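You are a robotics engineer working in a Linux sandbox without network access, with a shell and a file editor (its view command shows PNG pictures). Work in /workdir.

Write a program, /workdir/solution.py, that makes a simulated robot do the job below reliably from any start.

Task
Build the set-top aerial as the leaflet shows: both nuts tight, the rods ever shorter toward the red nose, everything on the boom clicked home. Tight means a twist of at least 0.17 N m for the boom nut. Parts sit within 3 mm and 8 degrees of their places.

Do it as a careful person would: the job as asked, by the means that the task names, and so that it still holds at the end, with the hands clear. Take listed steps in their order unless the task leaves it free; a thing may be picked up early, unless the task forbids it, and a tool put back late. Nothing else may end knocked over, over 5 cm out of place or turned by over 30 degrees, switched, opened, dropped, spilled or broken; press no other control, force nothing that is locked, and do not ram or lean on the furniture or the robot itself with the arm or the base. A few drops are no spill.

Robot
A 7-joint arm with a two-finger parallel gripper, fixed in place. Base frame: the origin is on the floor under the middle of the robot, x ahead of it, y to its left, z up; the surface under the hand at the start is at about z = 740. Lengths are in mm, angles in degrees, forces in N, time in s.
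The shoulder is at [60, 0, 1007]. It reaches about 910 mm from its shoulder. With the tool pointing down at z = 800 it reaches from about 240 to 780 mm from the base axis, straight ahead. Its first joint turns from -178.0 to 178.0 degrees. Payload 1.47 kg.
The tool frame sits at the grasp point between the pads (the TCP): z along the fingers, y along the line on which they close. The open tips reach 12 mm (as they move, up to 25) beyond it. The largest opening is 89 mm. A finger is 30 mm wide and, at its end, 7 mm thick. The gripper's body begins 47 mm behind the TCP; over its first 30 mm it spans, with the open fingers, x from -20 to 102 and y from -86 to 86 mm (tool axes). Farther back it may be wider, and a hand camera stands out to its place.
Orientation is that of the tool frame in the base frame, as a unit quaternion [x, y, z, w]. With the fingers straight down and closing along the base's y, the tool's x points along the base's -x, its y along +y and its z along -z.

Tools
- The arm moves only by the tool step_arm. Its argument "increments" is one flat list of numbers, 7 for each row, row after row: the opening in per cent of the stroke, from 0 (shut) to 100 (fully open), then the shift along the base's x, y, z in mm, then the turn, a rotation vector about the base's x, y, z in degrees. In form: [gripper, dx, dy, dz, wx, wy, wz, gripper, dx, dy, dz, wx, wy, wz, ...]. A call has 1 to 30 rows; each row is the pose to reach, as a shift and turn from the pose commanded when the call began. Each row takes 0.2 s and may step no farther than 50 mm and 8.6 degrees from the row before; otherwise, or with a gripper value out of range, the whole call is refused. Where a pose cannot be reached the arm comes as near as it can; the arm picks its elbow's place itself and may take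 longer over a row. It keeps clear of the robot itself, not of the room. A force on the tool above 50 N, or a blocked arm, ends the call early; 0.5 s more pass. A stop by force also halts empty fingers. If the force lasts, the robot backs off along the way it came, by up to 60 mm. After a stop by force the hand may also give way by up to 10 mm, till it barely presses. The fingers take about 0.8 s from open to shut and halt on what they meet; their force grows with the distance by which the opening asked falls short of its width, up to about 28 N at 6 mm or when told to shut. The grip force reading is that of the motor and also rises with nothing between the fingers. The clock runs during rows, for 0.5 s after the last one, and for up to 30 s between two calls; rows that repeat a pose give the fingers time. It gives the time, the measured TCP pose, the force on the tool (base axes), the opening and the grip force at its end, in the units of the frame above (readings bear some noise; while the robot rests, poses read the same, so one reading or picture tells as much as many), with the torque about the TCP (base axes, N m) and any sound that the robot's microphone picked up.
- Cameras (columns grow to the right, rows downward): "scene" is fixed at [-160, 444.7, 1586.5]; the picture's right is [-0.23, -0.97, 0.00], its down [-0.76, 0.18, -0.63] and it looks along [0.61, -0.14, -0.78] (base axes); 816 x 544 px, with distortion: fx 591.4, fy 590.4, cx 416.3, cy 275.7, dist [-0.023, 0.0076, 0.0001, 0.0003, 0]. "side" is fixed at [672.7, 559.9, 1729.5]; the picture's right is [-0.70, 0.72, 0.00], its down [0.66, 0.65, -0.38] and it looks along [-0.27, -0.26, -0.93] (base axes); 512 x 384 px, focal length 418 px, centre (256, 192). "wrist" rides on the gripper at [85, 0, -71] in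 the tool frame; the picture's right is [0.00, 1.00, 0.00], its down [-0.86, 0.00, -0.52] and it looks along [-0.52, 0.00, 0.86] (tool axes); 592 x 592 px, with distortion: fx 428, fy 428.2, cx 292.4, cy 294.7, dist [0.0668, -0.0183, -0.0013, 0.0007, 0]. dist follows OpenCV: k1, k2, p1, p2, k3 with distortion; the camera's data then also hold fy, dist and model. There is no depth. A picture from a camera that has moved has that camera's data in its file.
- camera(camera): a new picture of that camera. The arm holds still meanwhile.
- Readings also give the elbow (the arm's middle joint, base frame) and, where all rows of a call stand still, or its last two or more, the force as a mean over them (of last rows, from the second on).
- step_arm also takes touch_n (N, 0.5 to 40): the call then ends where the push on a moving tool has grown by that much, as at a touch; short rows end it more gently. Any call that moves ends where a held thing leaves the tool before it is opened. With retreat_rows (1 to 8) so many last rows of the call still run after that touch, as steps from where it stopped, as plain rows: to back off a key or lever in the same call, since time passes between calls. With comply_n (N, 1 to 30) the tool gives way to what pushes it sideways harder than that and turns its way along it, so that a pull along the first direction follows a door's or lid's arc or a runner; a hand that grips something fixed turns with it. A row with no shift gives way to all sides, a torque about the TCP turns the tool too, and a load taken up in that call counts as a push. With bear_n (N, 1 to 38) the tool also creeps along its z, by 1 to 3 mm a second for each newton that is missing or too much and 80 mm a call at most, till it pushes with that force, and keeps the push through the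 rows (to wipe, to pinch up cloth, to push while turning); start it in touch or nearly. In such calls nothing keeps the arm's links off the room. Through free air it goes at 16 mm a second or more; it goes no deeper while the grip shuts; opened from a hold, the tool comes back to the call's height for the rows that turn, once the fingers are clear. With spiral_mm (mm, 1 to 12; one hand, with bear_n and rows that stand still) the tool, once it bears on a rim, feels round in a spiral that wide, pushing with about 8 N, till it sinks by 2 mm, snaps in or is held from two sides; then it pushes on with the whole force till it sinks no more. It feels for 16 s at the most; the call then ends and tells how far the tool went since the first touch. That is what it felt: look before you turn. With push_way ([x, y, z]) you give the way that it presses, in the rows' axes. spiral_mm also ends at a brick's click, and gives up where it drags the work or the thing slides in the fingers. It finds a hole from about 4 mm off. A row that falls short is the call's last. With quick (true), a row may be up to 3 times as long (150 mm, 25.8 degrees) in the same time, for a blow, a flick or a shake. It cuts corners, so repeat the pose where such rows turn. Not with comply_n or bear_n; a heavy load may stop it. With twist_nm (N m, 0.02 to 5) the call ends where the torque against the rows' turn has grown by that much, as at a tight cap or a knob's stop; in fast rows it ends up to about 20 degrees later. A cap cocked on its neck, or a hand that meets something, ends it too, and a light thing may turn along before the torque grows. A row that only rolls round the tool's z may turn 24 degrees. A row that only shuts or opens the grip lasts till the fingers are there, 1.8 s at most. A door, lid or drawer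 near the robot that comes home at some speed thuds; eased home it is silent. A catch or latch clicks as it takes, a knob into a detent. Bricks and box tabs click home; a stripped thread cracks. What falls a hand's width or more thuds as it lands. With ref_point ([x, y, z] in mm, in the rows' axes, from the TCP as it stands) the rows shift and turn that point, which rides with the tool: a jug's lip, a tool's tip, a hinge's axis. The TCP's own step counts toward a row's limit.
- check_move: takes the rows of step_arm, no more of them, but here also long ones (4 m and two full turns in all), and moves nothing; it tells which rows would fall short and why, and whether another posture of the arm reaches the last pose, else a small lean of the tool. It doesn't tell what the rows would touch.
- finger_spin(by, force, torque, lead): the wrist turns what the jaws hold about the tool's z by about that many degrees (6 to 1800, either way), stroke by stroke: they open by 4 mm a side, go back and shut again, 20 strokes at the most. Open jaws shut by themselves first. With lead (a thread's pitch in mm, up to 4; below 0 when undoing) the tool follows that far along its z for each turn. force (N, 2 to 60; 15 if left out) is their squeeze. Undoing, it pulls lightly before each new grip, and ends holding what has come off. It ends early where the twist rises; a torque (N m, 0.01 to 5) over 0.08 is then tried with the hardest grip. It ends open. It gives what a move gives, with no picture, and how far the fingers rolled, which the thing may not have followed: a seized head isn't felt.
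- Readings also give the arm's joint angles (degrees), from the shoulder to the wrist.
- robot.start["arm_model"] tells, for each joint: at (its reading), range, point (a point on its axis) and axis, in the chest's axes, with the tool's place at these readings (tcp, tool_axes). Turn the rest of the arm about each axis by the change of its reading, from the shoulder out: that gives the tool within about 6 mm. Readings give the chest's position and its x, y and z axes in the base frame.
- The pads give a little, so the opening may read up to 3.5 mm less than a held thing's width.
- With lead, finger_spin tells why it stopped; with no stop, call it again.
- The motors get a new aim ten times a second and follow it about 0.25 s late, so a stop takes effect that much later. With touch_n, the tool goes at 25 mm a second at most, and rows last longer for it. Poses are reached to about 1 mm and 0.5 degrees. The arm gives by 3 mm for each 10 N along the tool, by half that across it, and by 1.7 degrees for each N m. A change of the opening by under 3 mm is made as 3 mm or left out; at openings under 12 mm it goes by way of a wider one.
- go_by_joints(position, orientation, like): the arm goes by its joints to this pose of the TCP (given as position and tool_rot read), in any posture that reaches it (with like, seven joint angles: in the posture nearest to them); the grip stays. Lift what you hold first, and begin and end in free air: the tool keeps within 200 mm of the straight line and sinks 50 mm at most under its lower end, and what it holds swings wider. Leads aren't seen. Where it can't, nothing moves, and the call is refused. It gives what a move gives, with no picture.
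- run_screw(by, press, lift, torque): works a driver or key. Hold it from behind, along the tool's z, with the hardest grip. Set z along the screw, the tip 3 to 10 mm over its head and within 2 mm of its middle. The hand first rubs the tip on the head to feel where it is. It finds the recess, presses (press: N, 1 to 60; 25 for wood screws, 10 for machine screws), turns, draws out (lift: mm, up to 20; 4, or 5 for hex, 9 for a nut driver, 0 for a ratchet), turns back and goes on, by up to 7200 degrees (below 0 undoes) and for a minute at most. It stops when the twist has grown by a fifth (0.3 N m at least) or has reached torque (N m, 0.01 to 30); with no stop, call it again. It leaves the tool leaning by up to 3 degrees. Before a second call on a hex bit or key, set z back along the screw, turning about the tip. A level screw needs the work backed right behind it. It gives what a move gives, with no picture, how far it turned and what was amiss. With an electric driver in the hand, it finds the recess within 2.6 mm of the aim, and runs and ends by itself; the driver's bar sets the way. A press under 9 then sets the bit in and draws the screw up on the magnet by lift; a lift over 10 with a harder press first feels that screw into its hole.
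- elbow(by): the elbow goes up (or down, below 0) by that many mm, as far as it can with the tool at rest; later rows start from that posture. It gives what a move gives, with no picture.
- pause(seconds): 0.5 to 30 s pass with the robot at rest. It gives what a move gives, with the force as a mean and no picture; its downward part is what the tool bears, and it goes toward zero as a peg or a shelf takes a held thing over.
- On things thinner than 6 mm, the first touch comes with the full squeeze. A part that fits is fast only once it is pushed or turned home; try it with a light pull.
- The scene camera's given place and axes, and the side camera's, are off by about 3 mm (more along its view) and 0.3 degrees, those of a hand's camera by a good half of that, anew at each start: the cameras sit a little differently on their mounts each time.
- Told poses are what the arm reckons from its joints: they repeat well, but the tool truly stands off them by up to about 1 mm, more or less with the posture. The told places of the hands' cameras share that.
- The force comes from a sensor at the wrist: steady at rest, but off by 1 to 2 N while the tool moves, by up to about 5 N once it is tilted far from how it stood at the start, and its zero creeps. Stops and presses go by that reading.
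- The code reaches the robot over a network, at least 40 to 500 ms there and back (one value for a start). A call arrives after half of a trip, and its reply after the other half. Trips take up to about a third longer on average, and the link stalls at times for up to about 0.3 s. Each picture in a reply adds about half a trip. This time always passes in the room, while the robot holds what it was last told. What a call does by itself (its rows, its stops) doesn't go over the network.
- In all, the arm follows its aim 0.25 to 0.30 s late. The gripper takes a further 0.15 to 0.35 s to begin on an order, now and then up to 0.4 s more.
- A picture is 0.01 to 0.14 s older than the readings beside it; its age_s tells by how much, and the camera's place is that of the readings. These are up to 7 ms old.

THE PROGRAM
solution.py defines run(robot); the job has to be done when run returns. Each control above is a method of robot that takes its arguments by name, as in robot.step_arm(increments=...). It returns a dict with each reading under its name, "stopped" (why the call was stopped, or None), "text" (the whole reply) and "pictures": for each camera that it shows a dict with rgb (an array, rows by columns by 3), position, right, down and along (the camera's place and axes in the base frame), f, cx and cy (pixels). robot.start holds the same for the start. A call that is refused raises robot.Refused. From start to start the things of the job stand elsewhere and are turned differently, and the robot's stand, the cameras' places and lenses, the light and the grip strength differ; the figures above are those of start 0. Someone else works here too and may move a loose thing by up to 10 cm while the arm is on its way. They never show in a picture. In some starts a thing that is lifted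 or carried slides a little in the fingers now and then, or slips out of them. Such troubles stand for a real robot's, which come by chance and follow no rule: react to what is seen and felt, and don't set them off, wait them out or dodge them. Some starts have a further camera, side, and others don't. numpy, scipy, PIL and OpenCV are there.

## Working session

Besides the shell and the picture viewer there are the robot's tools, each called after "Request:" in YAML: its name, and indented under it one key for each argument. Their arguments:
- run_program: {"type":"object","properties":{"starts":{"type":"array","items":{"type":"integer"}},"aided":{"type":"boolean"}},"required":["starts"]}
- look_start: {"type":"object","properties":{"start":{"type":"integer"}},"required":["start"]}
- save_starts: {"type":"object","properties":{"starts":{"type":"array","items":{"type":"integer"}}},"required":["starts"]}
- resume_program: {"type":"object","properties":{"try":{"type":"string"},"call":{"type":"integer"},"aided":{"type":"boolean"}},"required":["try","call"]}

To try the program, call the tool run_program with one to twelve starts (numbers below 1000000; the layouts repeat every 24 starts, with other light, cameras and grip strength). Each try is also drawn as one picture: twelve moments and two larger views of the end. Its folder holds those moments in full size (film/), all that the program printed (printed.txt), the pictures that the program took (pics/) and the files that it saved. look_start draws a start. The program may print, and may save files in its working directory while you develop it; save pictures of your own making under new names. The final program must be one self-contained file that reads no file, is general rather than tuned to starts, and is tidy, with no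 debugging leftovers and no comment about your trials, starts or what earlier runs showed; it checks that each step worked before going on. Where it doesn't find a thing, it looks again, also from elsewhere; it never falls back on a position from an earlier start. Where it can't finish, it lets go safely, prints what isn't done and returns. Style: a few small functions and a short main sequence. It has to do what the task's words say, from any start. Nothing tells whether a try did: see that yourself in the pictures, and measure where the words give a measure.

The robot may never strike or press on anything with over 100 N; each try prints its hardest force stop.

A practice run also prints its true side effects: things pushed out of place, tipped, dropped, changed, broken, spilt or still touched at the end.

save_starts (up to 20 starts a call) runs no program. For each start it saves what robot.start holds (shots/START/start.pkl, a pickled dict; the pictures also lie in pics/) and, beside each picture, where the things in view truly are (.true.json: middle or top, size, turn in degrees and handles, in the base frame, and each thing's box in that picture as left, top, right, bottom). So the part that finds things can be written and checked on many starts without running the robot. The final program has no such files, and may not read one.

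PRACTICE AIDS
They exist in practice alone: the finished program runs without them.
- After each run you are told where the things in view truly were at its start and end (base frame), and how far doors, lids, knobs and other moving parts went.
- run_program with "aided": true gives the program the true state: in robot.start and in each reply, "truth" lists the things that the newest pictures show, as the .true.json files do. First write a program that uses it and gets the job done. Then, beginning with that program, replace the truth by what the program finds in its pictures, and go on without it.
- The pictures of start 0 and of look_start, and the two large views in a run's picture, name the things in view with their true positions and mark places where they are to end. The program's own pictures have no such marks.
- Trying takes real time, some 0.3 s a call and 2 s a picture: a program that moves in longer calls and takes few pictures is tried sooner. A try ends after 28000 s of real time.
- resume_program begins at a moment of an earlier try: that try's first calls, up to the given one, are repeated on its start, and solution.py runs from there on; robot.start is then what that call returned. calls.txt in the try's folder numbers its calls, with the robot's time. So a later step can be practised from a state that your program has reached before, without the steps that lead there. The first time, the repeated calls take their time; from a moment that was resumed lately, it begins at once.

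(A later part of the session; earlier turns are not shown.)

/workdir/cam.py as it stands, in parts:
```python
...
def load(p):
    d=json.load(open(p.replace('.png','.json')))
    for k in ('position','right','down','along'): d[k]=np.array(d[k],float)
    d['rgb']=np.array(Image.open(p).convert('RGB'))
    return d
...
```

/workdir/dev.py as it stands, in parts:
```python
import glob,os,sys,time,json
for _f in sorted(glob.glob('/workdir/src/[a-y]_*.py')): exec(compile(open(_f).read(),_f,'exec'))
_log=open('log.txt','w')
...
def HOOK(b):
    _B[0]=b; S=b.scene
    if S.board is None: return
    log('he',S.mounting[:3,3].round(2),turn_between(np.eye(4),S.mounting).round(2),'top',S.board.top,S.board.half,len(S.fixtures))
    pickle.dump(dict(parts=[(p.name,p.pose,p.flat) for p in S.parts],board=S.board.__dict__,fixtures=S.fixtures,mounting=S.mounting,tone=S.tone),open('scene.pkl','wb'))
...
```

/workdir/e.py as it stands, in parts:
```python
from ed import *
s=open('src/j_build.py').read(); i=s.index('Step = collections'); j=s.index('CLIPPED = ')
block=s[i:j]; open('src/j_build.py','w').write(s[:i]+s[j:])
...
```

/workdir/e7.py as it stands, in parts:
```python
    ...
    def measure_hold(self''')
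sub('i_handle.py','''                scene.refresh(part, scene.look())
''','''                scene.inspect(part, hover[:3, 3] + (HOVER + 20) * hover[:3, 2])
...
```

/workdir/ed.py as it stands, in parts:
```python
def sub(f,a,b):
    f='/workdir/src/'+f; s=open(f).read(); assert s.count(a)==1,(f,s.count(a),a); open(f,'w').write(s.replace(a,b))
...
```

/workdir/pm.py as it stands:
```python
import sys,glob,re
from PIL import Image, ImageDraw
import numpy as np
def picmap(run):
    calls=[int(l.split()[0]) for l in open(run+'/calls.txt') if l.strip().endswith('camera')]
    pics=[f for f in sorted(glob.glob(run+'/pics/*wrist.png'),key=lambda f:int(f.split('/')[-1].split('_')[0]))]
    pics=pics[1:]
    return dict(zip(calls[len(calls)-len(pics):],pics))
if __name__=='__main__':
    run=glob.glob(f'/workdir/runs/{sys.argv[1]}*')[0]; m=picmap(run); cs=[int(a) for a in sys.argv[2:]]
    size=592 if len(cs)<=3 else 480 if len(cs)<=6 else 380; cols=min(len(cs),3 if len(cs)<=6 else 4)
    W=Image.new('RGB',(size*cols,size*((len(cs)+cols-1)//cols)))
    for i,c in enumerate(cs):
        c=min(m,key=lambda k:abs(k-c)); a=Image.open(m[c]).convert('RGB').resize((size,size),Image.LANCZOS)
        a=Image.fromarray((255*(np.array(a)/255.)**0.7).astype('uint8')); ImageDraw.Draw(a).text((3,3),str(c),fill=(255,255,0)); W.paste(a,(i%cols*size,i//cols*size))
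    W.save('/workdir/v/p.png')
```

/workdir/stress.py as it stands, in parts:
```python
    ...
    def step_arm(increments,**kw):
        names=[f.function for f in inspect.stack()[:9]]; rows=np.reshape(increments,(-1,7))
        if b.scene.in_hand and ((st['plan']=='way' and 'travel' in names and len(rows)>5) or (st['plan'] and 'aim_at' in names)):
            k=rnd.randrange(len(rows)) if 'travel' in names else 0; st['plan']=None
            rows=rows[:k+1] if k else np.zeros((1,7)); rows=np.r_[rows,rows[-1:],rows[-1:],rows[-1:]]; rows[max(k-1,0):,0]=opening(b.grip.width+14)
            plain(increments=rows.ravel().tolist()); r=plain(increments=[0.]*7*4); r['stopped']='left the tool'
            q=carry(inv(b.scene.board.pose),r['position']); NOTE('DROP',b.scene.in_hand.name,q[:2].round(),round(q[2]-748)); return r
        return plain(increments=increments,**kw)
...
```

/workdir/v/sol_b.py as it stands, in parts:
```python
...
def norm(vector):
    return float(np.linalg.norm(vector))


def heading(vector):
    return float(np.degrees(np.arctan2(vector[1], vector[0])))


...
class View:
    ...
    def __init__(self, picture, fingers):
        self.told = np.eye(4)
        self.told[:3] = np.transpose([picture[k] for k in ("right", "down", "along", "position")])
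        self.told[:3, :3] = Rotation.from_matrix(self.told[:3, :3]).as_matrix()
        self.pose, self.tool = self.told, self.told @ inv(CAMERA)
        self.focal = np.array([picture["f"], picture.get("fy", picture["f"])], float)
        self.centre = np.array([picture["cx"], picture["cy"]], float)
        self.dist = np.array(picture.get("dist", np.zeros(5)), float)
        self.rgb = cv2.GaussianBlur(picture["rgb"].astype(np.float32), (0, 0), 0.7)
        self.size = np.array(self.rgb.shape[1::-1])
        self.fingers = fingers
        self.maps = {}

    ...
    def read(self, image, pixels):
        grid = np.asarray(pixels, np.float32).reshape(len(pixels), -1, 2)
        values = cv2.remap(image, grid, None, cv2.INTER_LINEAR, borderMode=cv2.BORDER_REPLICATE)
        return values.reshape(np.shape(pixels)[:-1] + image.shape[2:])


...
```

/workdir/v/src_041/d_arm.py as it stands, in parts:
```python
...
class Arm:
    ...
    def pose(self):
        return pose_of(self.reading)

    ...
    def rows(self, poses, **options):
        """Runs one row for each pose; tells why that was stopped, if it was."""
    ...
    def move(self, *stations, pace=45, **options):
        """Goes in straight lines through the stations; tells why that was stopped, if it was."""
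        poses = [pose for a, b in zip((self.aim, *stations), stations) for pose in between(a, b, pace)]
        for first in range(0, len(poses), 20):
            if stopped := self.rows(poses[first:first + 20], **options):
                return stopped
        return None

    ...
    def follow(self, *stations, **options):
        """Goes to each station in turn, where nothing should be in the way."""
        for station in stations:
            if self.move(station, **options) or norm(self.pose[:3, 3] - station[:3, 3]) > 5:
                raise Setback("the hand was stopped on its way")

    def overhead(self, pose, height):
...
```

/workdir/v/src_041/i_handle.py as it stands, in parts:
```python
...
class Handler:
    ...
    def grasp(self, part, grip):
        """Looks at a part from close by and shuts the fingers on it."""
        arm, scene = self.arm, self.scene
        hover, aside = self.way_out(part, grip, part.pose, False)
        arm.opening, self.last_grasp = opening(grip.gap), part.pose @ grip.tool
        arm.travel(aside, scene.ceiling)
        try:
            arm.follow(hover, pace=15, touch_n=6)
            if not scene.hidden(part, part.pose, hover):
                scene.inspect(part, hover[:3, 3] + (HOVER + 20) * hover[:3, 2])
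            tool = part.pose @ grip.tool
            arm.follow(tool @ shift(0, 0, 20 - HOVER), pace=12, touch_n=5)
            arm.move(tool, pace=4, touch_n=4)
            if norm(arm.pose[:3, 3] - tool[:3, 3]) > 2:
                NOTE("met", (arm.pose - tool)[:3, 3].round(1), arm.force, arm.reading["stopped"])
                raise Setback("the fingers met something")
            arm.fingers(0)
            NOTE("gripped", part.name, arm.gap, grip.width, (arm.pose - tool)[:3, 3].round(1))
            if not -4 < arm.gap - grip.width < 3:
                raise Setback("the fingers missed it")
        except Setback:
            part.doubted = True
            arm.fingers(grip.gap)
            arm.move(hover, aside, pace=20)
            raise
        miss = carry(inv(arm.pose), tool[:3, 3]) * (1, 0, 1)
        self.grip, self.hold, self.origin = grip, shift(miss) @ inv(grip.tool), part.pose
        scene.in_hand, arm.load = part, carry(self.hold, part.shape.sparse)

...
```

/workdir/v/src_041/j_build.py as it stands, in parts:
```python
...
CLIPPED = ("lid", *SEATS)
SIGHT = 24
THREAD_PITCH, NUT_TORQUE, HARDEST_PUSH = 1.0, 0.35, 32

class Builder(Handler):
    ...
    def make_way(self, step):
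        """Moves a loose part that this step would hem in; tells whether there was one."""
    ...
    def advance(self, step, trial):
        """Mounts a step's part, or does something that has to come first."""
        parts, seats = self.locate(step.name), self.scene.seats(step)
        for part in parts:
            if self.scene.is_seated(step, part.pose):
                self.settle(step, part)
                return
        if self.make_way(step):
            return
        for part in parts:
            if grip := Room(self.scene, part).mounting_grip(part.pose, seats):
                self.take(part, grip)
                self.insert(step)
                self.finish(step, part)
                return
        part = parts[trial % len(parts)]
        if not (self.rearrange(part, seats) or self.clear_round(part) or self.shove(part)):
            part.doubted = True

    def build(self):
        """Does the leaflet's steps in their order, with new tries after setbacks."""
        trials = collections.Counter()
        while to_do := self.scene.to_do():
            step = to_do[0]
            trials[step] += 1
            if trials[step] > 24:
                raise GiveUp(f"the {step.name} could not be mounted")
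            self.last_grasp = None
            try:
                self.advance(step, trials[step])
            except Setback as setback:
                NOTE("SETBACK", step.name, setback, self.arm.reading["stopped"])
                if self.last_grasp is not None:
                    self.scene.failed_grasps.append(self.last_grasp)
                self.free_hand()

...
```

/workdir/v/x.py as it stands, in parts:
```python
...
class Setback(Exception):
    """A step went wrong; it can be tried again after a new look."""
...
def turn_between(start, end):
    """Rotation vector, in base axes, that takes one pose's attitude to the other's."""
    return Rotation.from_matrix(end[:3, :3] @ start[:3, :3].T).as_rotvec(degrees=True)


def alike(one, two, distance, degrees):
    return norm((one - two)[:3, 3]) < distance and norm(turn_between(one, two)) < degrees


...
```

```bash
cd /workdir && cat > t29.py <<'E'
import glob,json
NOTE=HOOK=lambda *a:None
for f in sorted(glob.glob('/workdir/src/[a-y]_*.py')): exec(compile(open(f).read(),f,'exec'))
np.set_printoptions(suppress=True,precision=2)
from pm import picmap
m=picmap('/workdir/runs/041_start135')
for c in sorted(m):
    if c<190: continue
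    j=json.load(open(m[c].replace('.png','.json'))); 
    C=np.eye(4); C[:3]=np.transpose([j['right'],j['down'],j['along'],j['position']])
    t=C@inv(CAMERA); print(c,t[:3,3],t[:3,2],round(heading(t[:3,0]),1))
E
python3 t29.py; grep -n "def lookouts" -A22 src/*.py | cut -d- -f3- ; cat runs/0{39,40,42}*/log.txt | grep gripped | python3 -c "
import sys,re,numpy as np
v=[np.linalg.norm([float(x) for x in re.findall(r'\[([^\[\]|]*)\]\s*$',l)[0].split()]) for l in sys.stdin]
print(len(v),np.percentile(v,[50,75,90,97,100]))"; cat runs/0{2,3,4}*/log.txt | grep " met \[" | cut -c1-150
```

```text
193 [262.16 537.5  885.68] [ 0.01  0.01 -1.  ] 135.3
196 [316.89 329.18 820.48] [-0.   -0.01 -1.  ] 52.0
205 [262.63 538.93 894.3 ] [ 0.01 -0.   -1.  ] 135.2
225 [261.56 538.83 908.44] [ 0.01  0.03 -1.  ] 135.1
228 [178.25 566.24 820.95] [ 0.35  0.35 -0.87] 45.1
236 [123.5  549.14 981.7 ] [ 0. -0. -1.] -153.5
239 [251.13 519.18 981.09] [-0.  0. -1.] -53.5
241 [206.23 614.37 996.14] [ 0.06  0.25 -0.97] 76.3
244 [178.47 565.84 820.57] [ 0.35  0.35 -0.87] 45.0
252 [122.99 547.91 981.38] [ 0.    0.01 -1.  ] -153.4
255 [250.83 518.   981.51] [-0.  0. -1.] -53.6
257 [205.53 613.66 996.29] [ 0.06  0.25 -0.97] 76.3
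260 [179.64 566.61 820.96] [ 0.35  0.35 -0.87] -135.2
267 [124.86 550.51 981.75] [ 0.  0. -1.] -153.8
270 [251.95 519.88 981.18] [-0.    0.01 -1.  ] -53.3
272 [207.56 616.12 996.03] [ 0.06  0.25 -0.97] 76.4
279 [167.68 555.15 815.94] [ 0.5   0.5  -0.71] 45.1
287 [123.11 549.07 981.72] [ 0.  0. -1.] -153.5
290 [250.37 518.58 981.87] [-0.  0. -1.] -53.5
292 [206.39 613.93 996.45] [ 0.06  0.25 -0.97] 76.3
295 [175.92 562.88 829.23] [ 0.35  0.35 -0.87] 44.7
303 [124.05 549.51 981.3 ] [ 0.01  0.   -1.  ] -153.4
306 [250.59 518.75 981.88] [-0.  0. -1.] -53.5
308 [206.43 613.88 996.14] [ 0.06  0.25 -0.97] 76.5
311 [175.4  563.09 828.75] [ 0.35  0.36 -0.86] -135.2
318 [124.45 549.98 981.97] [ 0.  0. -1.] -153.7
321 [251.22 519.58 981.86] [-0.    0.01 -1.  ] -53.4
323 [207.5  615.   996.84] [ 0.06  0.25 -0.97] 76.6
330 [180.61 567.49 829.85] [ 0.18  0.18 -0.97] 45.1
src/e_bench.py:108:def lookouts(arm, point, distance, bearings):
    """For each bearing, counted from the arm's, a reachable pose whose camera faces the point."""
    poses = []
    for bearing in bearings:
        for lean in (0, -15, 15, -30):
            attitude = down(arm.bearing(point) + bearing) @ turn(Y, lean)
            camera = attitude @ CAMERA
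            pose = shift(point - distance * camera[:3, 2] - camera[:3, 3]) @ attitude
            if arm.reaches(pose):
                poses.append(pose)
                break
    return poses


259 [0.6164414  0.85731645 1.10090722 1.39573638 3.08706981]
```

Request:
resume_program:
  try: "041_start135"
  call: 337
  aided: true

```text
start 135: the program ran to its end; ended at 961 s after 0 calls; force stops 0; side effects: none; picture: runs/045_start135/film.png
truly, at the start (base frame, mm): aerial boom middle [261.0, 329.0, 763.0], turned -45.0 degrees; boom pillar middle [251.0, 552.0, 768.0], turned 84.0 degrees; boom pillar middle [96.0, 580.0, 768.0], turned -129.0 degrees; boom nut middle [545.0, 377.0, 754.0], turned -100.0 degrees; boom nut middle [468.0, 286.0, 754.0], turned -129.0 degrees; aerial rod middle [541.0, 244.0, 760.0], turned -45.0 degrees; aerial rod middle [200.0, 585.0, 760.0], turned -45.0 degrees; aerial rod middle [595.0, 190.0, 760.0], turned -45.0 degrees; aerial rod middle [139.0, 738.0, 749.0], turned -51.0 degrees; aerial rod middle [514.0, 271.0, 760.0], turned -45.0 degrees; aerial rod middle [155.0, 701.0, 757.0], turned -47.0 degrees; aerial rod middle [128.0, 559.0, 757.0], turned 128.0 degrees; aerial rod middle [568.0, 217.0, 760.0], turned -45.0 degrees; twin-rod reflector middle [399.0, 534.0, 779.0], turned 45.0 degrees; terminal box middle [286.0, 393.0, 764.0], turned -45.0 degrees; terminal box lid middle [318.0, 327.0, 755.0], turned 52.0 degrees
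truly, at the end (base frame, mm): aerial boom middle [366.0, 435.0, 809.0], turned -45.0 degrees; boom pillar middle [286.0, 515.0, 782.0], turned 63.0 degrees; boom pillar middle [443.0, 357.0, 782.0], turned 179.0 degrees; boom nut middle [286.0, 514.0, 822.0], turned -141.0 degrees; boom nut middle [443.0, 357.0, 822.0], turned -29.0 degrees; aerial rod middle [541.0, 244.0, 760.0], turned -45.0 degrees; aerial rod middle [200.0, 585.0, 760.0], turned -45.0 degrees; aerial rod middle [595.0, 191.0, 760.0], turned -45.0 degrees; aerial rod middle [139.0, 738.0, 749.0], turned -51.0 degrees; aerial rod middle [514.0, 271.0, 760.0], turned -45.0 degrees; aerial rod middle [155.0, 701.0, 757.0], turned -46.0 degrees; aerial rod middle [129.0, 559.0, 757.0], turned 127.0 degrees; aerial rod middle [568.0, 218.0, 760.0], turned -45.0 degrees; twin-rod reflector middle [400.0, 534.0, 779.0], turned 45.0 degrees; terminal box middle [264.0, 537.0, 822.0], turned -45.0 degrees; terminal box lid middle [264.0, 537.0, 839.0], turned 135.0 degrees
clock: 960.8
position: [124.3, 549.2, 982.5]
tool_rot: [-0.23, 0.973, 0.002, 0.002]
force: [0.4, -0.1, -0.3]
wrist_torque: [0.02, 0.05, -0.04]
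finger_gap: 88.8
finger_force: 0.1
joint angles: [67.5, 15.9, 18.2, 95.3, -5.4, 69.3, -119.6]
elbow: [93.9, 125.1, 1275.0]
joints allow a turn about the tool's z of: [300.0, -60.0]
chest position: [-0.2, 0.1, 1007.0]
chest axes: [[1.0, 0.0, 0.0], [0.0, 1.0, 0.0], [0.0, 0.0, 1.0]]
```

```bash
cd /workdir && cat res.py && cat > solution.py <<'E'
import numpy as np
from scipy.spatial.transform import Rotation
def run(robot):
    r=robot.start
    print(r['text'])
    rest=np.zeros(3)
    f=lambda r:np.array(r.get('mean force',r['force']))
    tot=np.zeros(3)
    for k in range(14):
        push=f(r)-rest
        if push[2]>32: break
        d=[0.3*push[0],0.3*push[1],-3]; tot+=d
        r=robot.step_arm(increments=[0,*d,0,0,0]*2)
        print(k,tot.round(1),r['position'],f(r),r['wrist_torque'],r['finger_gap'],r.get('heard'),r['stopped'],[l for l in r['text'].split('\n') if not l.startswith(('chest','elbow','joint','tool_rot','position','clock','force:','wrist_t','finger_','mean'))])
E
```

```text
exec(open('/workdir/dev.py').read())
def resumed(robot,k,run):
    st=pickle.load(open(f'/workdir/shots/{k%24}/start.pkl','rb')); R=_count(robot); R.start=dict(robot.start,arm_model=st['arm_model'])
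    sc=pickle.load(open(glob.glob(f'/workdir/runs/{run}*/scene.pkl')[0],'rb'))
    R0=type('R0',(),{'start':st}); b=Builder(R0); b.arm.robot=R; b.arm.reading=R.start; b.arm.aim=pose_of(R.start); _B[0]=b
    S=b.scene; S.board=Board.__new__(Board); S.board.__dict__=sc['board']; S.fixtures=S.board.fixtures(); S.mounting=sc['mounting']; S.tone=sc['tone']
    for p,(n,T,f) in zip(S.parts,sc['parts']): p.pose=T; p.flat=f
    return b
def mount(b,upto):
    S=b.scene
    for s in STEPS[:upto]:
        p=next(p for p in S.named(s.name) if not p.mounted); p.pose=b.scene.seats(s)[0]; p.mounted=True; p.flat=True
def guarded(f):
    def run(robot):
        try: f(robot)
        except Exception:
            import traceback; log(traceback.format_exc())
    return run
def from_det(robot,k,run,n,keep=()):
    b=resumed(robot,k,run); S=b.scene; d=pickle.load(open(glob.glob(f'/workdir/runs/{run}*/det{n}.pkl')[0],'rb'))
    for i,(p,(nm,T,f,m)) in enumerate(zip(S.parts,d['parts'])):
        if i in d['sought'] and keep: continue
        p.pose,p.flat,p.mounted=T,f,m
    b.arm.clips=len(b.clipped()); b.sought=[S.parts[i] for i in d['sought']]
    return b
def only(b,*names):
    to_do=b.scene.to_do; b.scene.to_do=lambda:[s for s in to_do() if s.name in names]
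```

Request:
resume_program:
  try: "041_start135"
  call: 208
  aided: true

```text
start 135: the program ran to its end; ended at 695 s after 10 calls; force stops 0; side effects: ae lid is still touched; picture: runs/046_start135/film.png
truly, at the start (base frame, mm): aerial boom middle [261.0, 329.0, 763.0], turned -45.0 degrees; boom pillar middle [251.0, 552.0, 768.0], turned 84.0 degrees; boom pillar middle [96.0, 580.0, 768.0], turned -129.0 degrees; boom nut middle [545.0, 377.0, 754.0], turned -100.0 degrees; boom nut middle [468.0, 286.0, 754.0], turned -129.0 degrees; aerial rod middle [541.0, 244.0, 760.0], turned -45.0 degrees; aerial rod middle [200.0, 585.0, 760.0], turned -45.0 degrees; aerial rod middle [595.0, 190.0, 760.0], turned -45.0 degrees; aerial rod middle [139.0, 738.0, 749.0], turned -51.0 degrees; aerial rod middle [514.0, 271.0, 760.0], turned -45.0 degrees; aerial rod middle [155.0, 701.0, 757.0], turned -47.0 degrees; aerial rod middle [128.0, 559.0, 757.0], turned 128.0 degrees; aerial rod middle [568.0, 217.0, 760.0], turned -45.0 degrees; twin-rod reflector middle [399.0, 534.0, 779.0], turned 45.0 degrees; terminal box middle [286.0, 393.0, 764.0], turned -45.0 degrees; terminal box lid middle [318.0, 327.0, 755.0], turned 52.0 degrees
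truly, at the end (base frame, mm): aerial boom middle [366.0, 434.0, 809.0], turned -45.0 degrees; boom pillar middle [285.0, 514.0, 782.0], turned 63.0 degrees; boom pillar middle [443.0, 357.0, 782.0], turned 179.0 degrees; boom nut middle [285.0, 514.0, 822.0], turned -141.0 degrees; boom nut middle [443.0, 357.0, 822.0], turned -29.0 degrees; aerial rod middle [541.0, 244.0, 760.0], turned -45.0 degrees; aerial rod middle [200.0, 585.0, 760.0], turned -45.0 degrees; aerial rod middle [595.0, 191.0, 760.0], turned -45.0 degrees; aerial rod middle [139.0, 738.0, 749.0], turned -51.0 degrees; aerial rod middle [514.0, 271.0, 760.0], turned -45.0 degrees; aerial rod middle [155.0, 701.0, 757.0], turned -41.0 degrees; aerial rod middle [129.0, 559.0, 757.0], turned 123.0 degrees; aerial rod middle [568.0, 218.0, 760.0], turned -45.0 degrees; twin-rod reflector middle [400.0, 534.0, 779.0], turned 45.0 degrees; terminal box middle [264.0, 537.0, 822.0], turned -45.0 degrees; terminal box lid middle [264.0, 537.0, 839.0], turned 135.0 degrees
clock: 685.1
position: [262.2, 538.7, 868.8]
tool_rot: [0.382, 0.924, 0.001, 0.003]
force: [0.4, -0.4, 0.0]
wrist_torque: [0.0, 0.05, -0.02]
finger_gap: 33.9
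finger_force: 28.4
joint angles: [62.6, 25.8, 8.1, 99.4, -4.7, 55.0, -62.5]
elbow: [133.9, 158.1, 1248.0]
joints allow a turn about the tool's z of: [260.0, -120.0]
chest position: [-0.2, 0.1, 1007.0]
chest axes: [[1.0, 0.0, 0.0], [0.0, 1.0, 0.0], [0.0, 0.0, 1.0]]
stopped in row 4: the force on the tool changed by as much as was asked; the commanded pose now lies on the row's line, as far along as the tool got
0 [ 0.1 -0.1 -3. ] [262.0, 538.2, 865.6] [ 0.7 -1.   0.4] [-0.03, 0.07, -0.02] 33.9 None None []
1 [ 0.3 -0.4 -6. ] [262.1, 538.3, 865.4] [ 0.2 -2.5  4.3] [-0.06, 0.09, -0.02] 33.9 None None []
2 [ 0.4 -1.2 -9. ] [262.1, 538.2, 865.3] [-0.1 -2.8  8.4] [-0.11, 0.08, -0.02] 33.9 None None []
3 [  0.4  -2.  -12. ] [262.1, 537.7, 864.3] [-1.4 -4.7 11.7] [-0.13, -0.01, -0.02] 33.9 snap None ['heard: snap']
4 [ -0.1  -3.4 -15. ] [262.1, 537.7, 864.3] [-1.4 -5.2 15.8] [-0.2, 0.02, -0.03] 33.9 None None []
5 [ -0.5  -5.  -18. ] [262.0, 537.5, 864.3] [-0.7 -3.1 18.7] [-0.24, 0.04, -0.02] 33.9 None None []
6 [ -0.7  -5.9 -21. ] [262.0, 537.5, 864.3] [-1.9 -2.8 22.6] [-0.31, 0.04, -0.04] 33.9 None None []
7 [ -1.3  -6.8 -24. ] [262.0, 537.4, 864.2] [-0.9 -3.4 26.3] [-0.31, 0.06, -0.03] 33.9 None None []
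8 [ -1.5  -7.8 -27. ] [261.9, 537.4, 864.0] [-1.5 -4.2 30.2] [-0.27, 0.0, -0.03] 33.9 None None []
9 [ -2.  -9. -30.] [261.9, 537.3, 863.8] [-0.9 -3.8 32.6] [-0.21, 0.07, -0.02] 33.9 None None []
```

```bash
cd /workdir && cat > solution.py <<'E'
import numpy as np
def run(robot):
    r=robot.start
    f=lambda r:np.array(r.get('mean force',r['force']))
    def go(tag,rows,g=0):
        r=robot.step_arm(increments=[x for d in rows for x in (g,*d,0,0,0)])
        print(tag,r['position'],f(r),r['finger_gap'],[l for l in r['text'].split('\n') if not l.startswith(('chest','elbow','joint','tool_rot','position','clock','force:','wrist_t','finger_','mean'))]); return r
    tot=np.zeros(3)
    for k in range(12):
        push=f(r)
        d=[0.3*push[0],0.3*push[1],-3]; tot+=d
        r=go(tot.round(1),[d]*2)
    back=-tot+[0,0,-4.5]
    r=go('back',[back*(k+1)/9 for k in range(9)])
    r=go('open',[[0,0,0]]*3,45)
    r=go('up',[[0,0,10*k] for k in range(1,5)],45)
    r=go('still',[[0,0,0]]*3,45)
    r=go('fast',[[0,0,45*k] for k in range(1,4)],45)
    r=go('still',[[0,0,0]],45)
    r=go('fast',[[0,0,-45*k] for k in range(1,4)],45)
    r=go('still',[[0,0,0]],45)
    r=go('fast',[[0,-45*k,0] for k in range(1,4)],45)
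    r=go('still',[[0,0,0]],45)
E
```

```text
(no output)
```

Request:
resume_program:
  try: "041_start135"
  call: 208
  aided: true

```text
start 135: the program ran to its end; ended at 713 s after 22 calls; force stops 0; side effects: none; picture: runs/047_start135/film.png
truly, at the start (base frame, mm): aerial boom middle [261.0, 329.0, 763.0], turned -45.0 degrees; boom pillar middle [251.0, 552.0, 768.0], turned 84.0 degrees; boom pillar middle [96.0, 580.0, 768.0], turned -129.0 degrees; boom nut middle [545.0, 377.0, 754.0], turned -100.0 degrees; boom nut middle [468.0, 286.0, 754.0], turned -129.0 degrees; aerial rod middle [541.0, 244.0, 760.0], turned -45.0 degrees; aerial rod middle [200.0, 585.0, 760.0], turned -45.0 degrees; aerial rod middle [595.0, 190.0, 760.0], turned -45.0 degrees; aerial rod middle [139.0, 738.0, 749.0], turned -51.0 degrees; aerial rod middle [514.0, 271.0, 760.0], turned -45.0 degrees; aerial rod middle [155.0, 701.0, 757.0], turned -47.0 degrees; aerial rod middle [128.0, 559.0, 757.0], turned 128.0 degrees; aerial rod middle [568.0, 217.0, 760.0], turned -45.0 degrees; twin-rod reflector middle [399.0, 534.0, 779.0], turned 45.0 degrees; terminal box middle [286.0, 393.0, 764.0], turned -45.0 degrees; terminal box lid middle [318.0, 327.0, 755.0], turned 52.0 degrees
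truly, at the end (base frame, mm): aerial boom middle [366.0, 435.0, 809.0], turned -45.0 degrees; boom pillar middle [285.0, 514.0, 782.0], turned 63.0 degrees; boom nut middle [285.0, 514.0, 822.0], turned -141.0 degrees; boom nut middle [443.0, 357.0, 822.0], turned -29.0 degrees; aerial rod middle [541.0, 244.0, 760.0], turned -45.0 degrees; aerial rod middle [200.0, 585.0, 760.0], turned -45.0 degrees; aerial rod middle [595.0, 191.0, 760.0], turned -45.0 degrees; aerial rod middle [139.0, 738.0, 749.0], turned -51.0 degrees; aerial rod middle [514.0, 271.0, 760.0], turned -45.0 degrees; aerial rod middle [155.0, 701.0, 757.0], turned -46.0 degrees; aerial rod middle [129.0, 559.0, 757.0], turned 127.0 degrees; aerial rod middle [568.0, 218.0, 760.0], turned -45.0 degrees; twin-rod reflector middle [400.0, 534.0, 779.0], turned 45.0 degrees; terminal box middle [264.0, 537.0, 822.0], turned -45.0 degrees; terminal box lid middle [264.0, 537.0, 839.0], turned 135.0 degrees; aerial job board middle [345.0, 416.0, 748.0], turned -45.0 degrees
[ 0.1 -0.1 -3. ] [262.0, 538.2, 865.6] [ 0.7 -1.   0.4] 33.9 []
[ 0.3 -0.4 -6. ] [262.1, 538.3, 865.4] [ 0.2 -2.5  4.3] 33.9 []
[ 0.4 -1.2 -9. ] [262.1, 538.2, 865.3] [-0.1 -2.8  8.4] 33.9 []
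[  0.4  -2.  -12. ] [262.1, 537.7, 864.3] [-1.4 -4.7 11.7] 33.9 ['heard: snap']
[ -0.1  -3.4 -15. ] [262.1, 537.7, 864.3] [-1.4 -5.2 15.8] 33.9 []
[ -0.5  -5.  -18. ] [262.0, 537.5, 864.3] [-0.7 -3.1 18.7] 33.9 []
[ -0.7  -5.9 -21. ] [262.0, 537.5, 864.3] [-1.9 -2.8 22.6] 33.9 []
[ -1.3  -6.8 -24. ] [262.0, 537.4, 864.2] [-0.9 -3.4 26.3] 33.9 []
[ -1.5  -7.8 -27. ] [261.9, 537.4, 864.0] [-1.5 -4.2 30.2] 33.9 []
[ -2.  -9. -30.] [261.9, 537.3, 863.8] [-0.9 -3.8 32.6] 33.9 []
[ -2.2 -10.2 -33. ] [261.8, 537.3, 862.1] [-0.6 -2.6 34.2] 33.9 []
[ -2.4 -11.  -36. ] [261.8, 537.3, 862.0] [-0.6 -2.5 37.4] 33.9 []
back [262.0, 537.8, 862.0] [ 1.1  0.2 -4.2] 33.9 []
open [262.0, 538.3, 862.2] [ 0.43 -0.35 -0.55] 39.9 []
up [262.0, 538.5, 904.1] [ 0.2  0.1 -0.1] 39.9 []
still [261.7, 538.7, 903.7] [ 0.24  0.13 -0.35] 39.9 []
fast [262.3, 538.5, 1039.5] [ 0.4 -0.1 -0.1] 39.9 []
still [262.1, 538.3, 1038.6] [ 0.24  0.04 -0.32] 39.9 []
fast [261.6, 539.0, 904.8] [ 0.6  0.  -0.6] 39.9 []
still [261.8, 539.4, 903.8] [ 0.52 -0.01 -0.47] 39.9 []
fast [261.4, 403.3, 904.5] [ 0.5 -0.2 -0.3] 39.9 []
still [261.6, 404.1, 904.2] [ 0.55 -0.13 -0.5 ] 39.9 []
```

```bash
cd /workdir && cat > solution.py <<'E'
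def run(robot):
    print(robot.start['text'])
E
```

```text
(no output)
```

Request:
resume_program:
  try: "041_start135"
  call: 221
  aided: true

```text
start 135: the program ran to its end; ended at 700 s after 0 calls; force stops 0; side effects: ae lid is still touched; picture: runs/048_start135/film.png
truly, at the start (base frame, mm): aerial boom middle [261.0, 329.0, 763.0], turned -45.0 degrees; boom pillar middle [251.0, 552.0, 768.0], turned 84.0 degrees; boom pillar middle [96.0, 580.0, 768.0], turned -129.0 degrees; boom nut middle [545.0, 377.0, 754.0], turned -100.0 degrees; boom nut middle [468.0, 286.0, 754.0], turned -129.0 degrees; aerial rod middle [541.0, 244.0, 760.0], turned -45.0 degrees; aerial rod middle [200.0, 585.0, 760.0], turned -45.0 degrees; aerial rod middle [595.0, 190.0, 760.0], turned -45.0 degrees; aerial rod middle [139.0, 738.0, 749.0], turned -51.0 degrees; aerial rod middle [514.0, 271.0, 760.0], turned -45.0 degrees; aerial rod middle [155.0, 701.0, 757.0], turned -47.0 degrees; aerial rod middle [128.0, 559.0, 757.0], turned 128.0 degrees; aerial rod middle [568.0, 217.0, 760.0], turned -45.0 degrees; twin-rod reflector middle [399.0, 534.0, 779.0], turned 45.0 degrees; terminal box middle [286.0, 393.0, 764.0], turned -45.0 degrees; terminal box lid middle [318.0, 327.0, 755.0], turned 52.0 degrees
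truly, at the end (base frame, mm): aerial boom middle [366.0, 435.0, 809.0], turned -45.0 degrees; boom pillar middle [285.0, 514.0, 782.0], turned 63.0 degrees; boom pillar middle [443.0, 357.0, 782.0], turned 179.0 degrees; boom nut middle [286.0, 514.0, 822.0], turned -141.0 degrees; boom nut middle [443.0, 357.0, 822.0], turned -29.0 degrees; aerial rod middle [541.0, 244.0, 760.0], turned -45.0 degrees; aerial rod middle [200.0, 585.0, 760.0], turned -45.0 degrees; aerial rod middle [595.0, 191.0, 760.0], turned -45.0 degrees; aerial rod middle [139.0, 738.0, 749.0], turned -51.0 degrees; aerial rod middle [514.0, 271.0, 760.0], turned -45.0 degrees; aerial rod middle [155.0, 701.0, 757.0], turned -47.0 degrees; aerial rod middle [129.0, 559.0, 757.0], turned 128.0 degrees; aerial rod middle [568.0, 218.0, 760.0], turned -45.0 degrees; twin-rod reflector middle [400.0, 534.0, 779.0], turned 45.0 degrees; terminal box middle [264.0, 537.0, 822.0], turned -45.0 degrees; terminal box lid middle [264.0, 537.0, 839.0], turned 135.0 degrees
clock: 700.0
position: [262.2, 537.6, 864.0]
tool_rot: [0.381, 0.924, 0.014, 0.0]
force: [0.8, -0.6, -8.7]
wrist_torque: [0.07, 0.05, -0.03]
finger_gap: 33.9
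finger_force: 28.4
joint angles: [61.7, 25.0, 8.8, 102.0, -4.8, 51.7, -62.5]
elbow: [133.9, 154.1, 1251.0]
joints allow a turn about the tool's z of: [260.0, -120.0]
chest position: [-0.1, 0.2, 1007.0]
chest axes: [[1.0, 0.0, -0.0001], [0.0, 1.0, -0.0001], [0.0001, 0.0001, 1.0]]
```

```bash
cd /workdir && python3 - <<'E'
from ed import *
sub('d_arm.py','''        """Goes to each station in turn, where nothing should be in the way."""
        for station in stations:
            if self.move(station, **options) or norm(self.pose[:3, 3] - station[:3, 3]) > 5:
                raise Setback("the hand was stopped on its way")
''','''        """Goes to each station in turn, where nothing should be in the way; a free tool makes up for a miss."""
        for station in stations:
            stopped = self.move(station, **options)
            if not stopped and not alike(self.pose, station, 2.2, 1.2) and norm(self.force) < 7:
                NOTE("resync", (self.pose - station)[:3, 3].round(1), turn_between(station, self.pose).round(1), self.force)
                self.rows([self.aim])
                NOTE("resync still", (self.pose - station)[:3, 3].round(1))
                self.aim = self.pose
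                stopped = self.move(station, **options)
            if stopped or norm(self.pose[:3, 3] - station[:3, 3]) > 5:
                raise Setback("the hand was stopped on its way")
''')
sub('i_handle.py','''            arm.move(tool, pace=4, touch_n=4)
            if norm(arm.pose[:3, 3] - tool[:3, 3]) > 2:
''','''            touched = arm.move(tool, pace=4, touch_n=4)
            if norm(arm.pose[:3, 3] - tool[:3, 3]) > (2 if touched else 3.5):
''')
sub('j_build.py','''        if self.make_way(step):
            return
''','''        if trial < MOST_TRIALS / 2 and self.make_way(step):
            return
''')
sub('j_build.py','''            if trials[step] > 24:''','''            if trials[step] > MOST_TRIALS:''')
sub('j_build.py','''SIGHT = 24
''','''SIGHT, MOST_TRIALS = 24, 28
''')
E
echo "exec(open('/workdir/dev.py').read())" > solution.py; python3 build.py v/x.py
```

```text
long match_edges 40
2092 lines; 0 over 120
```

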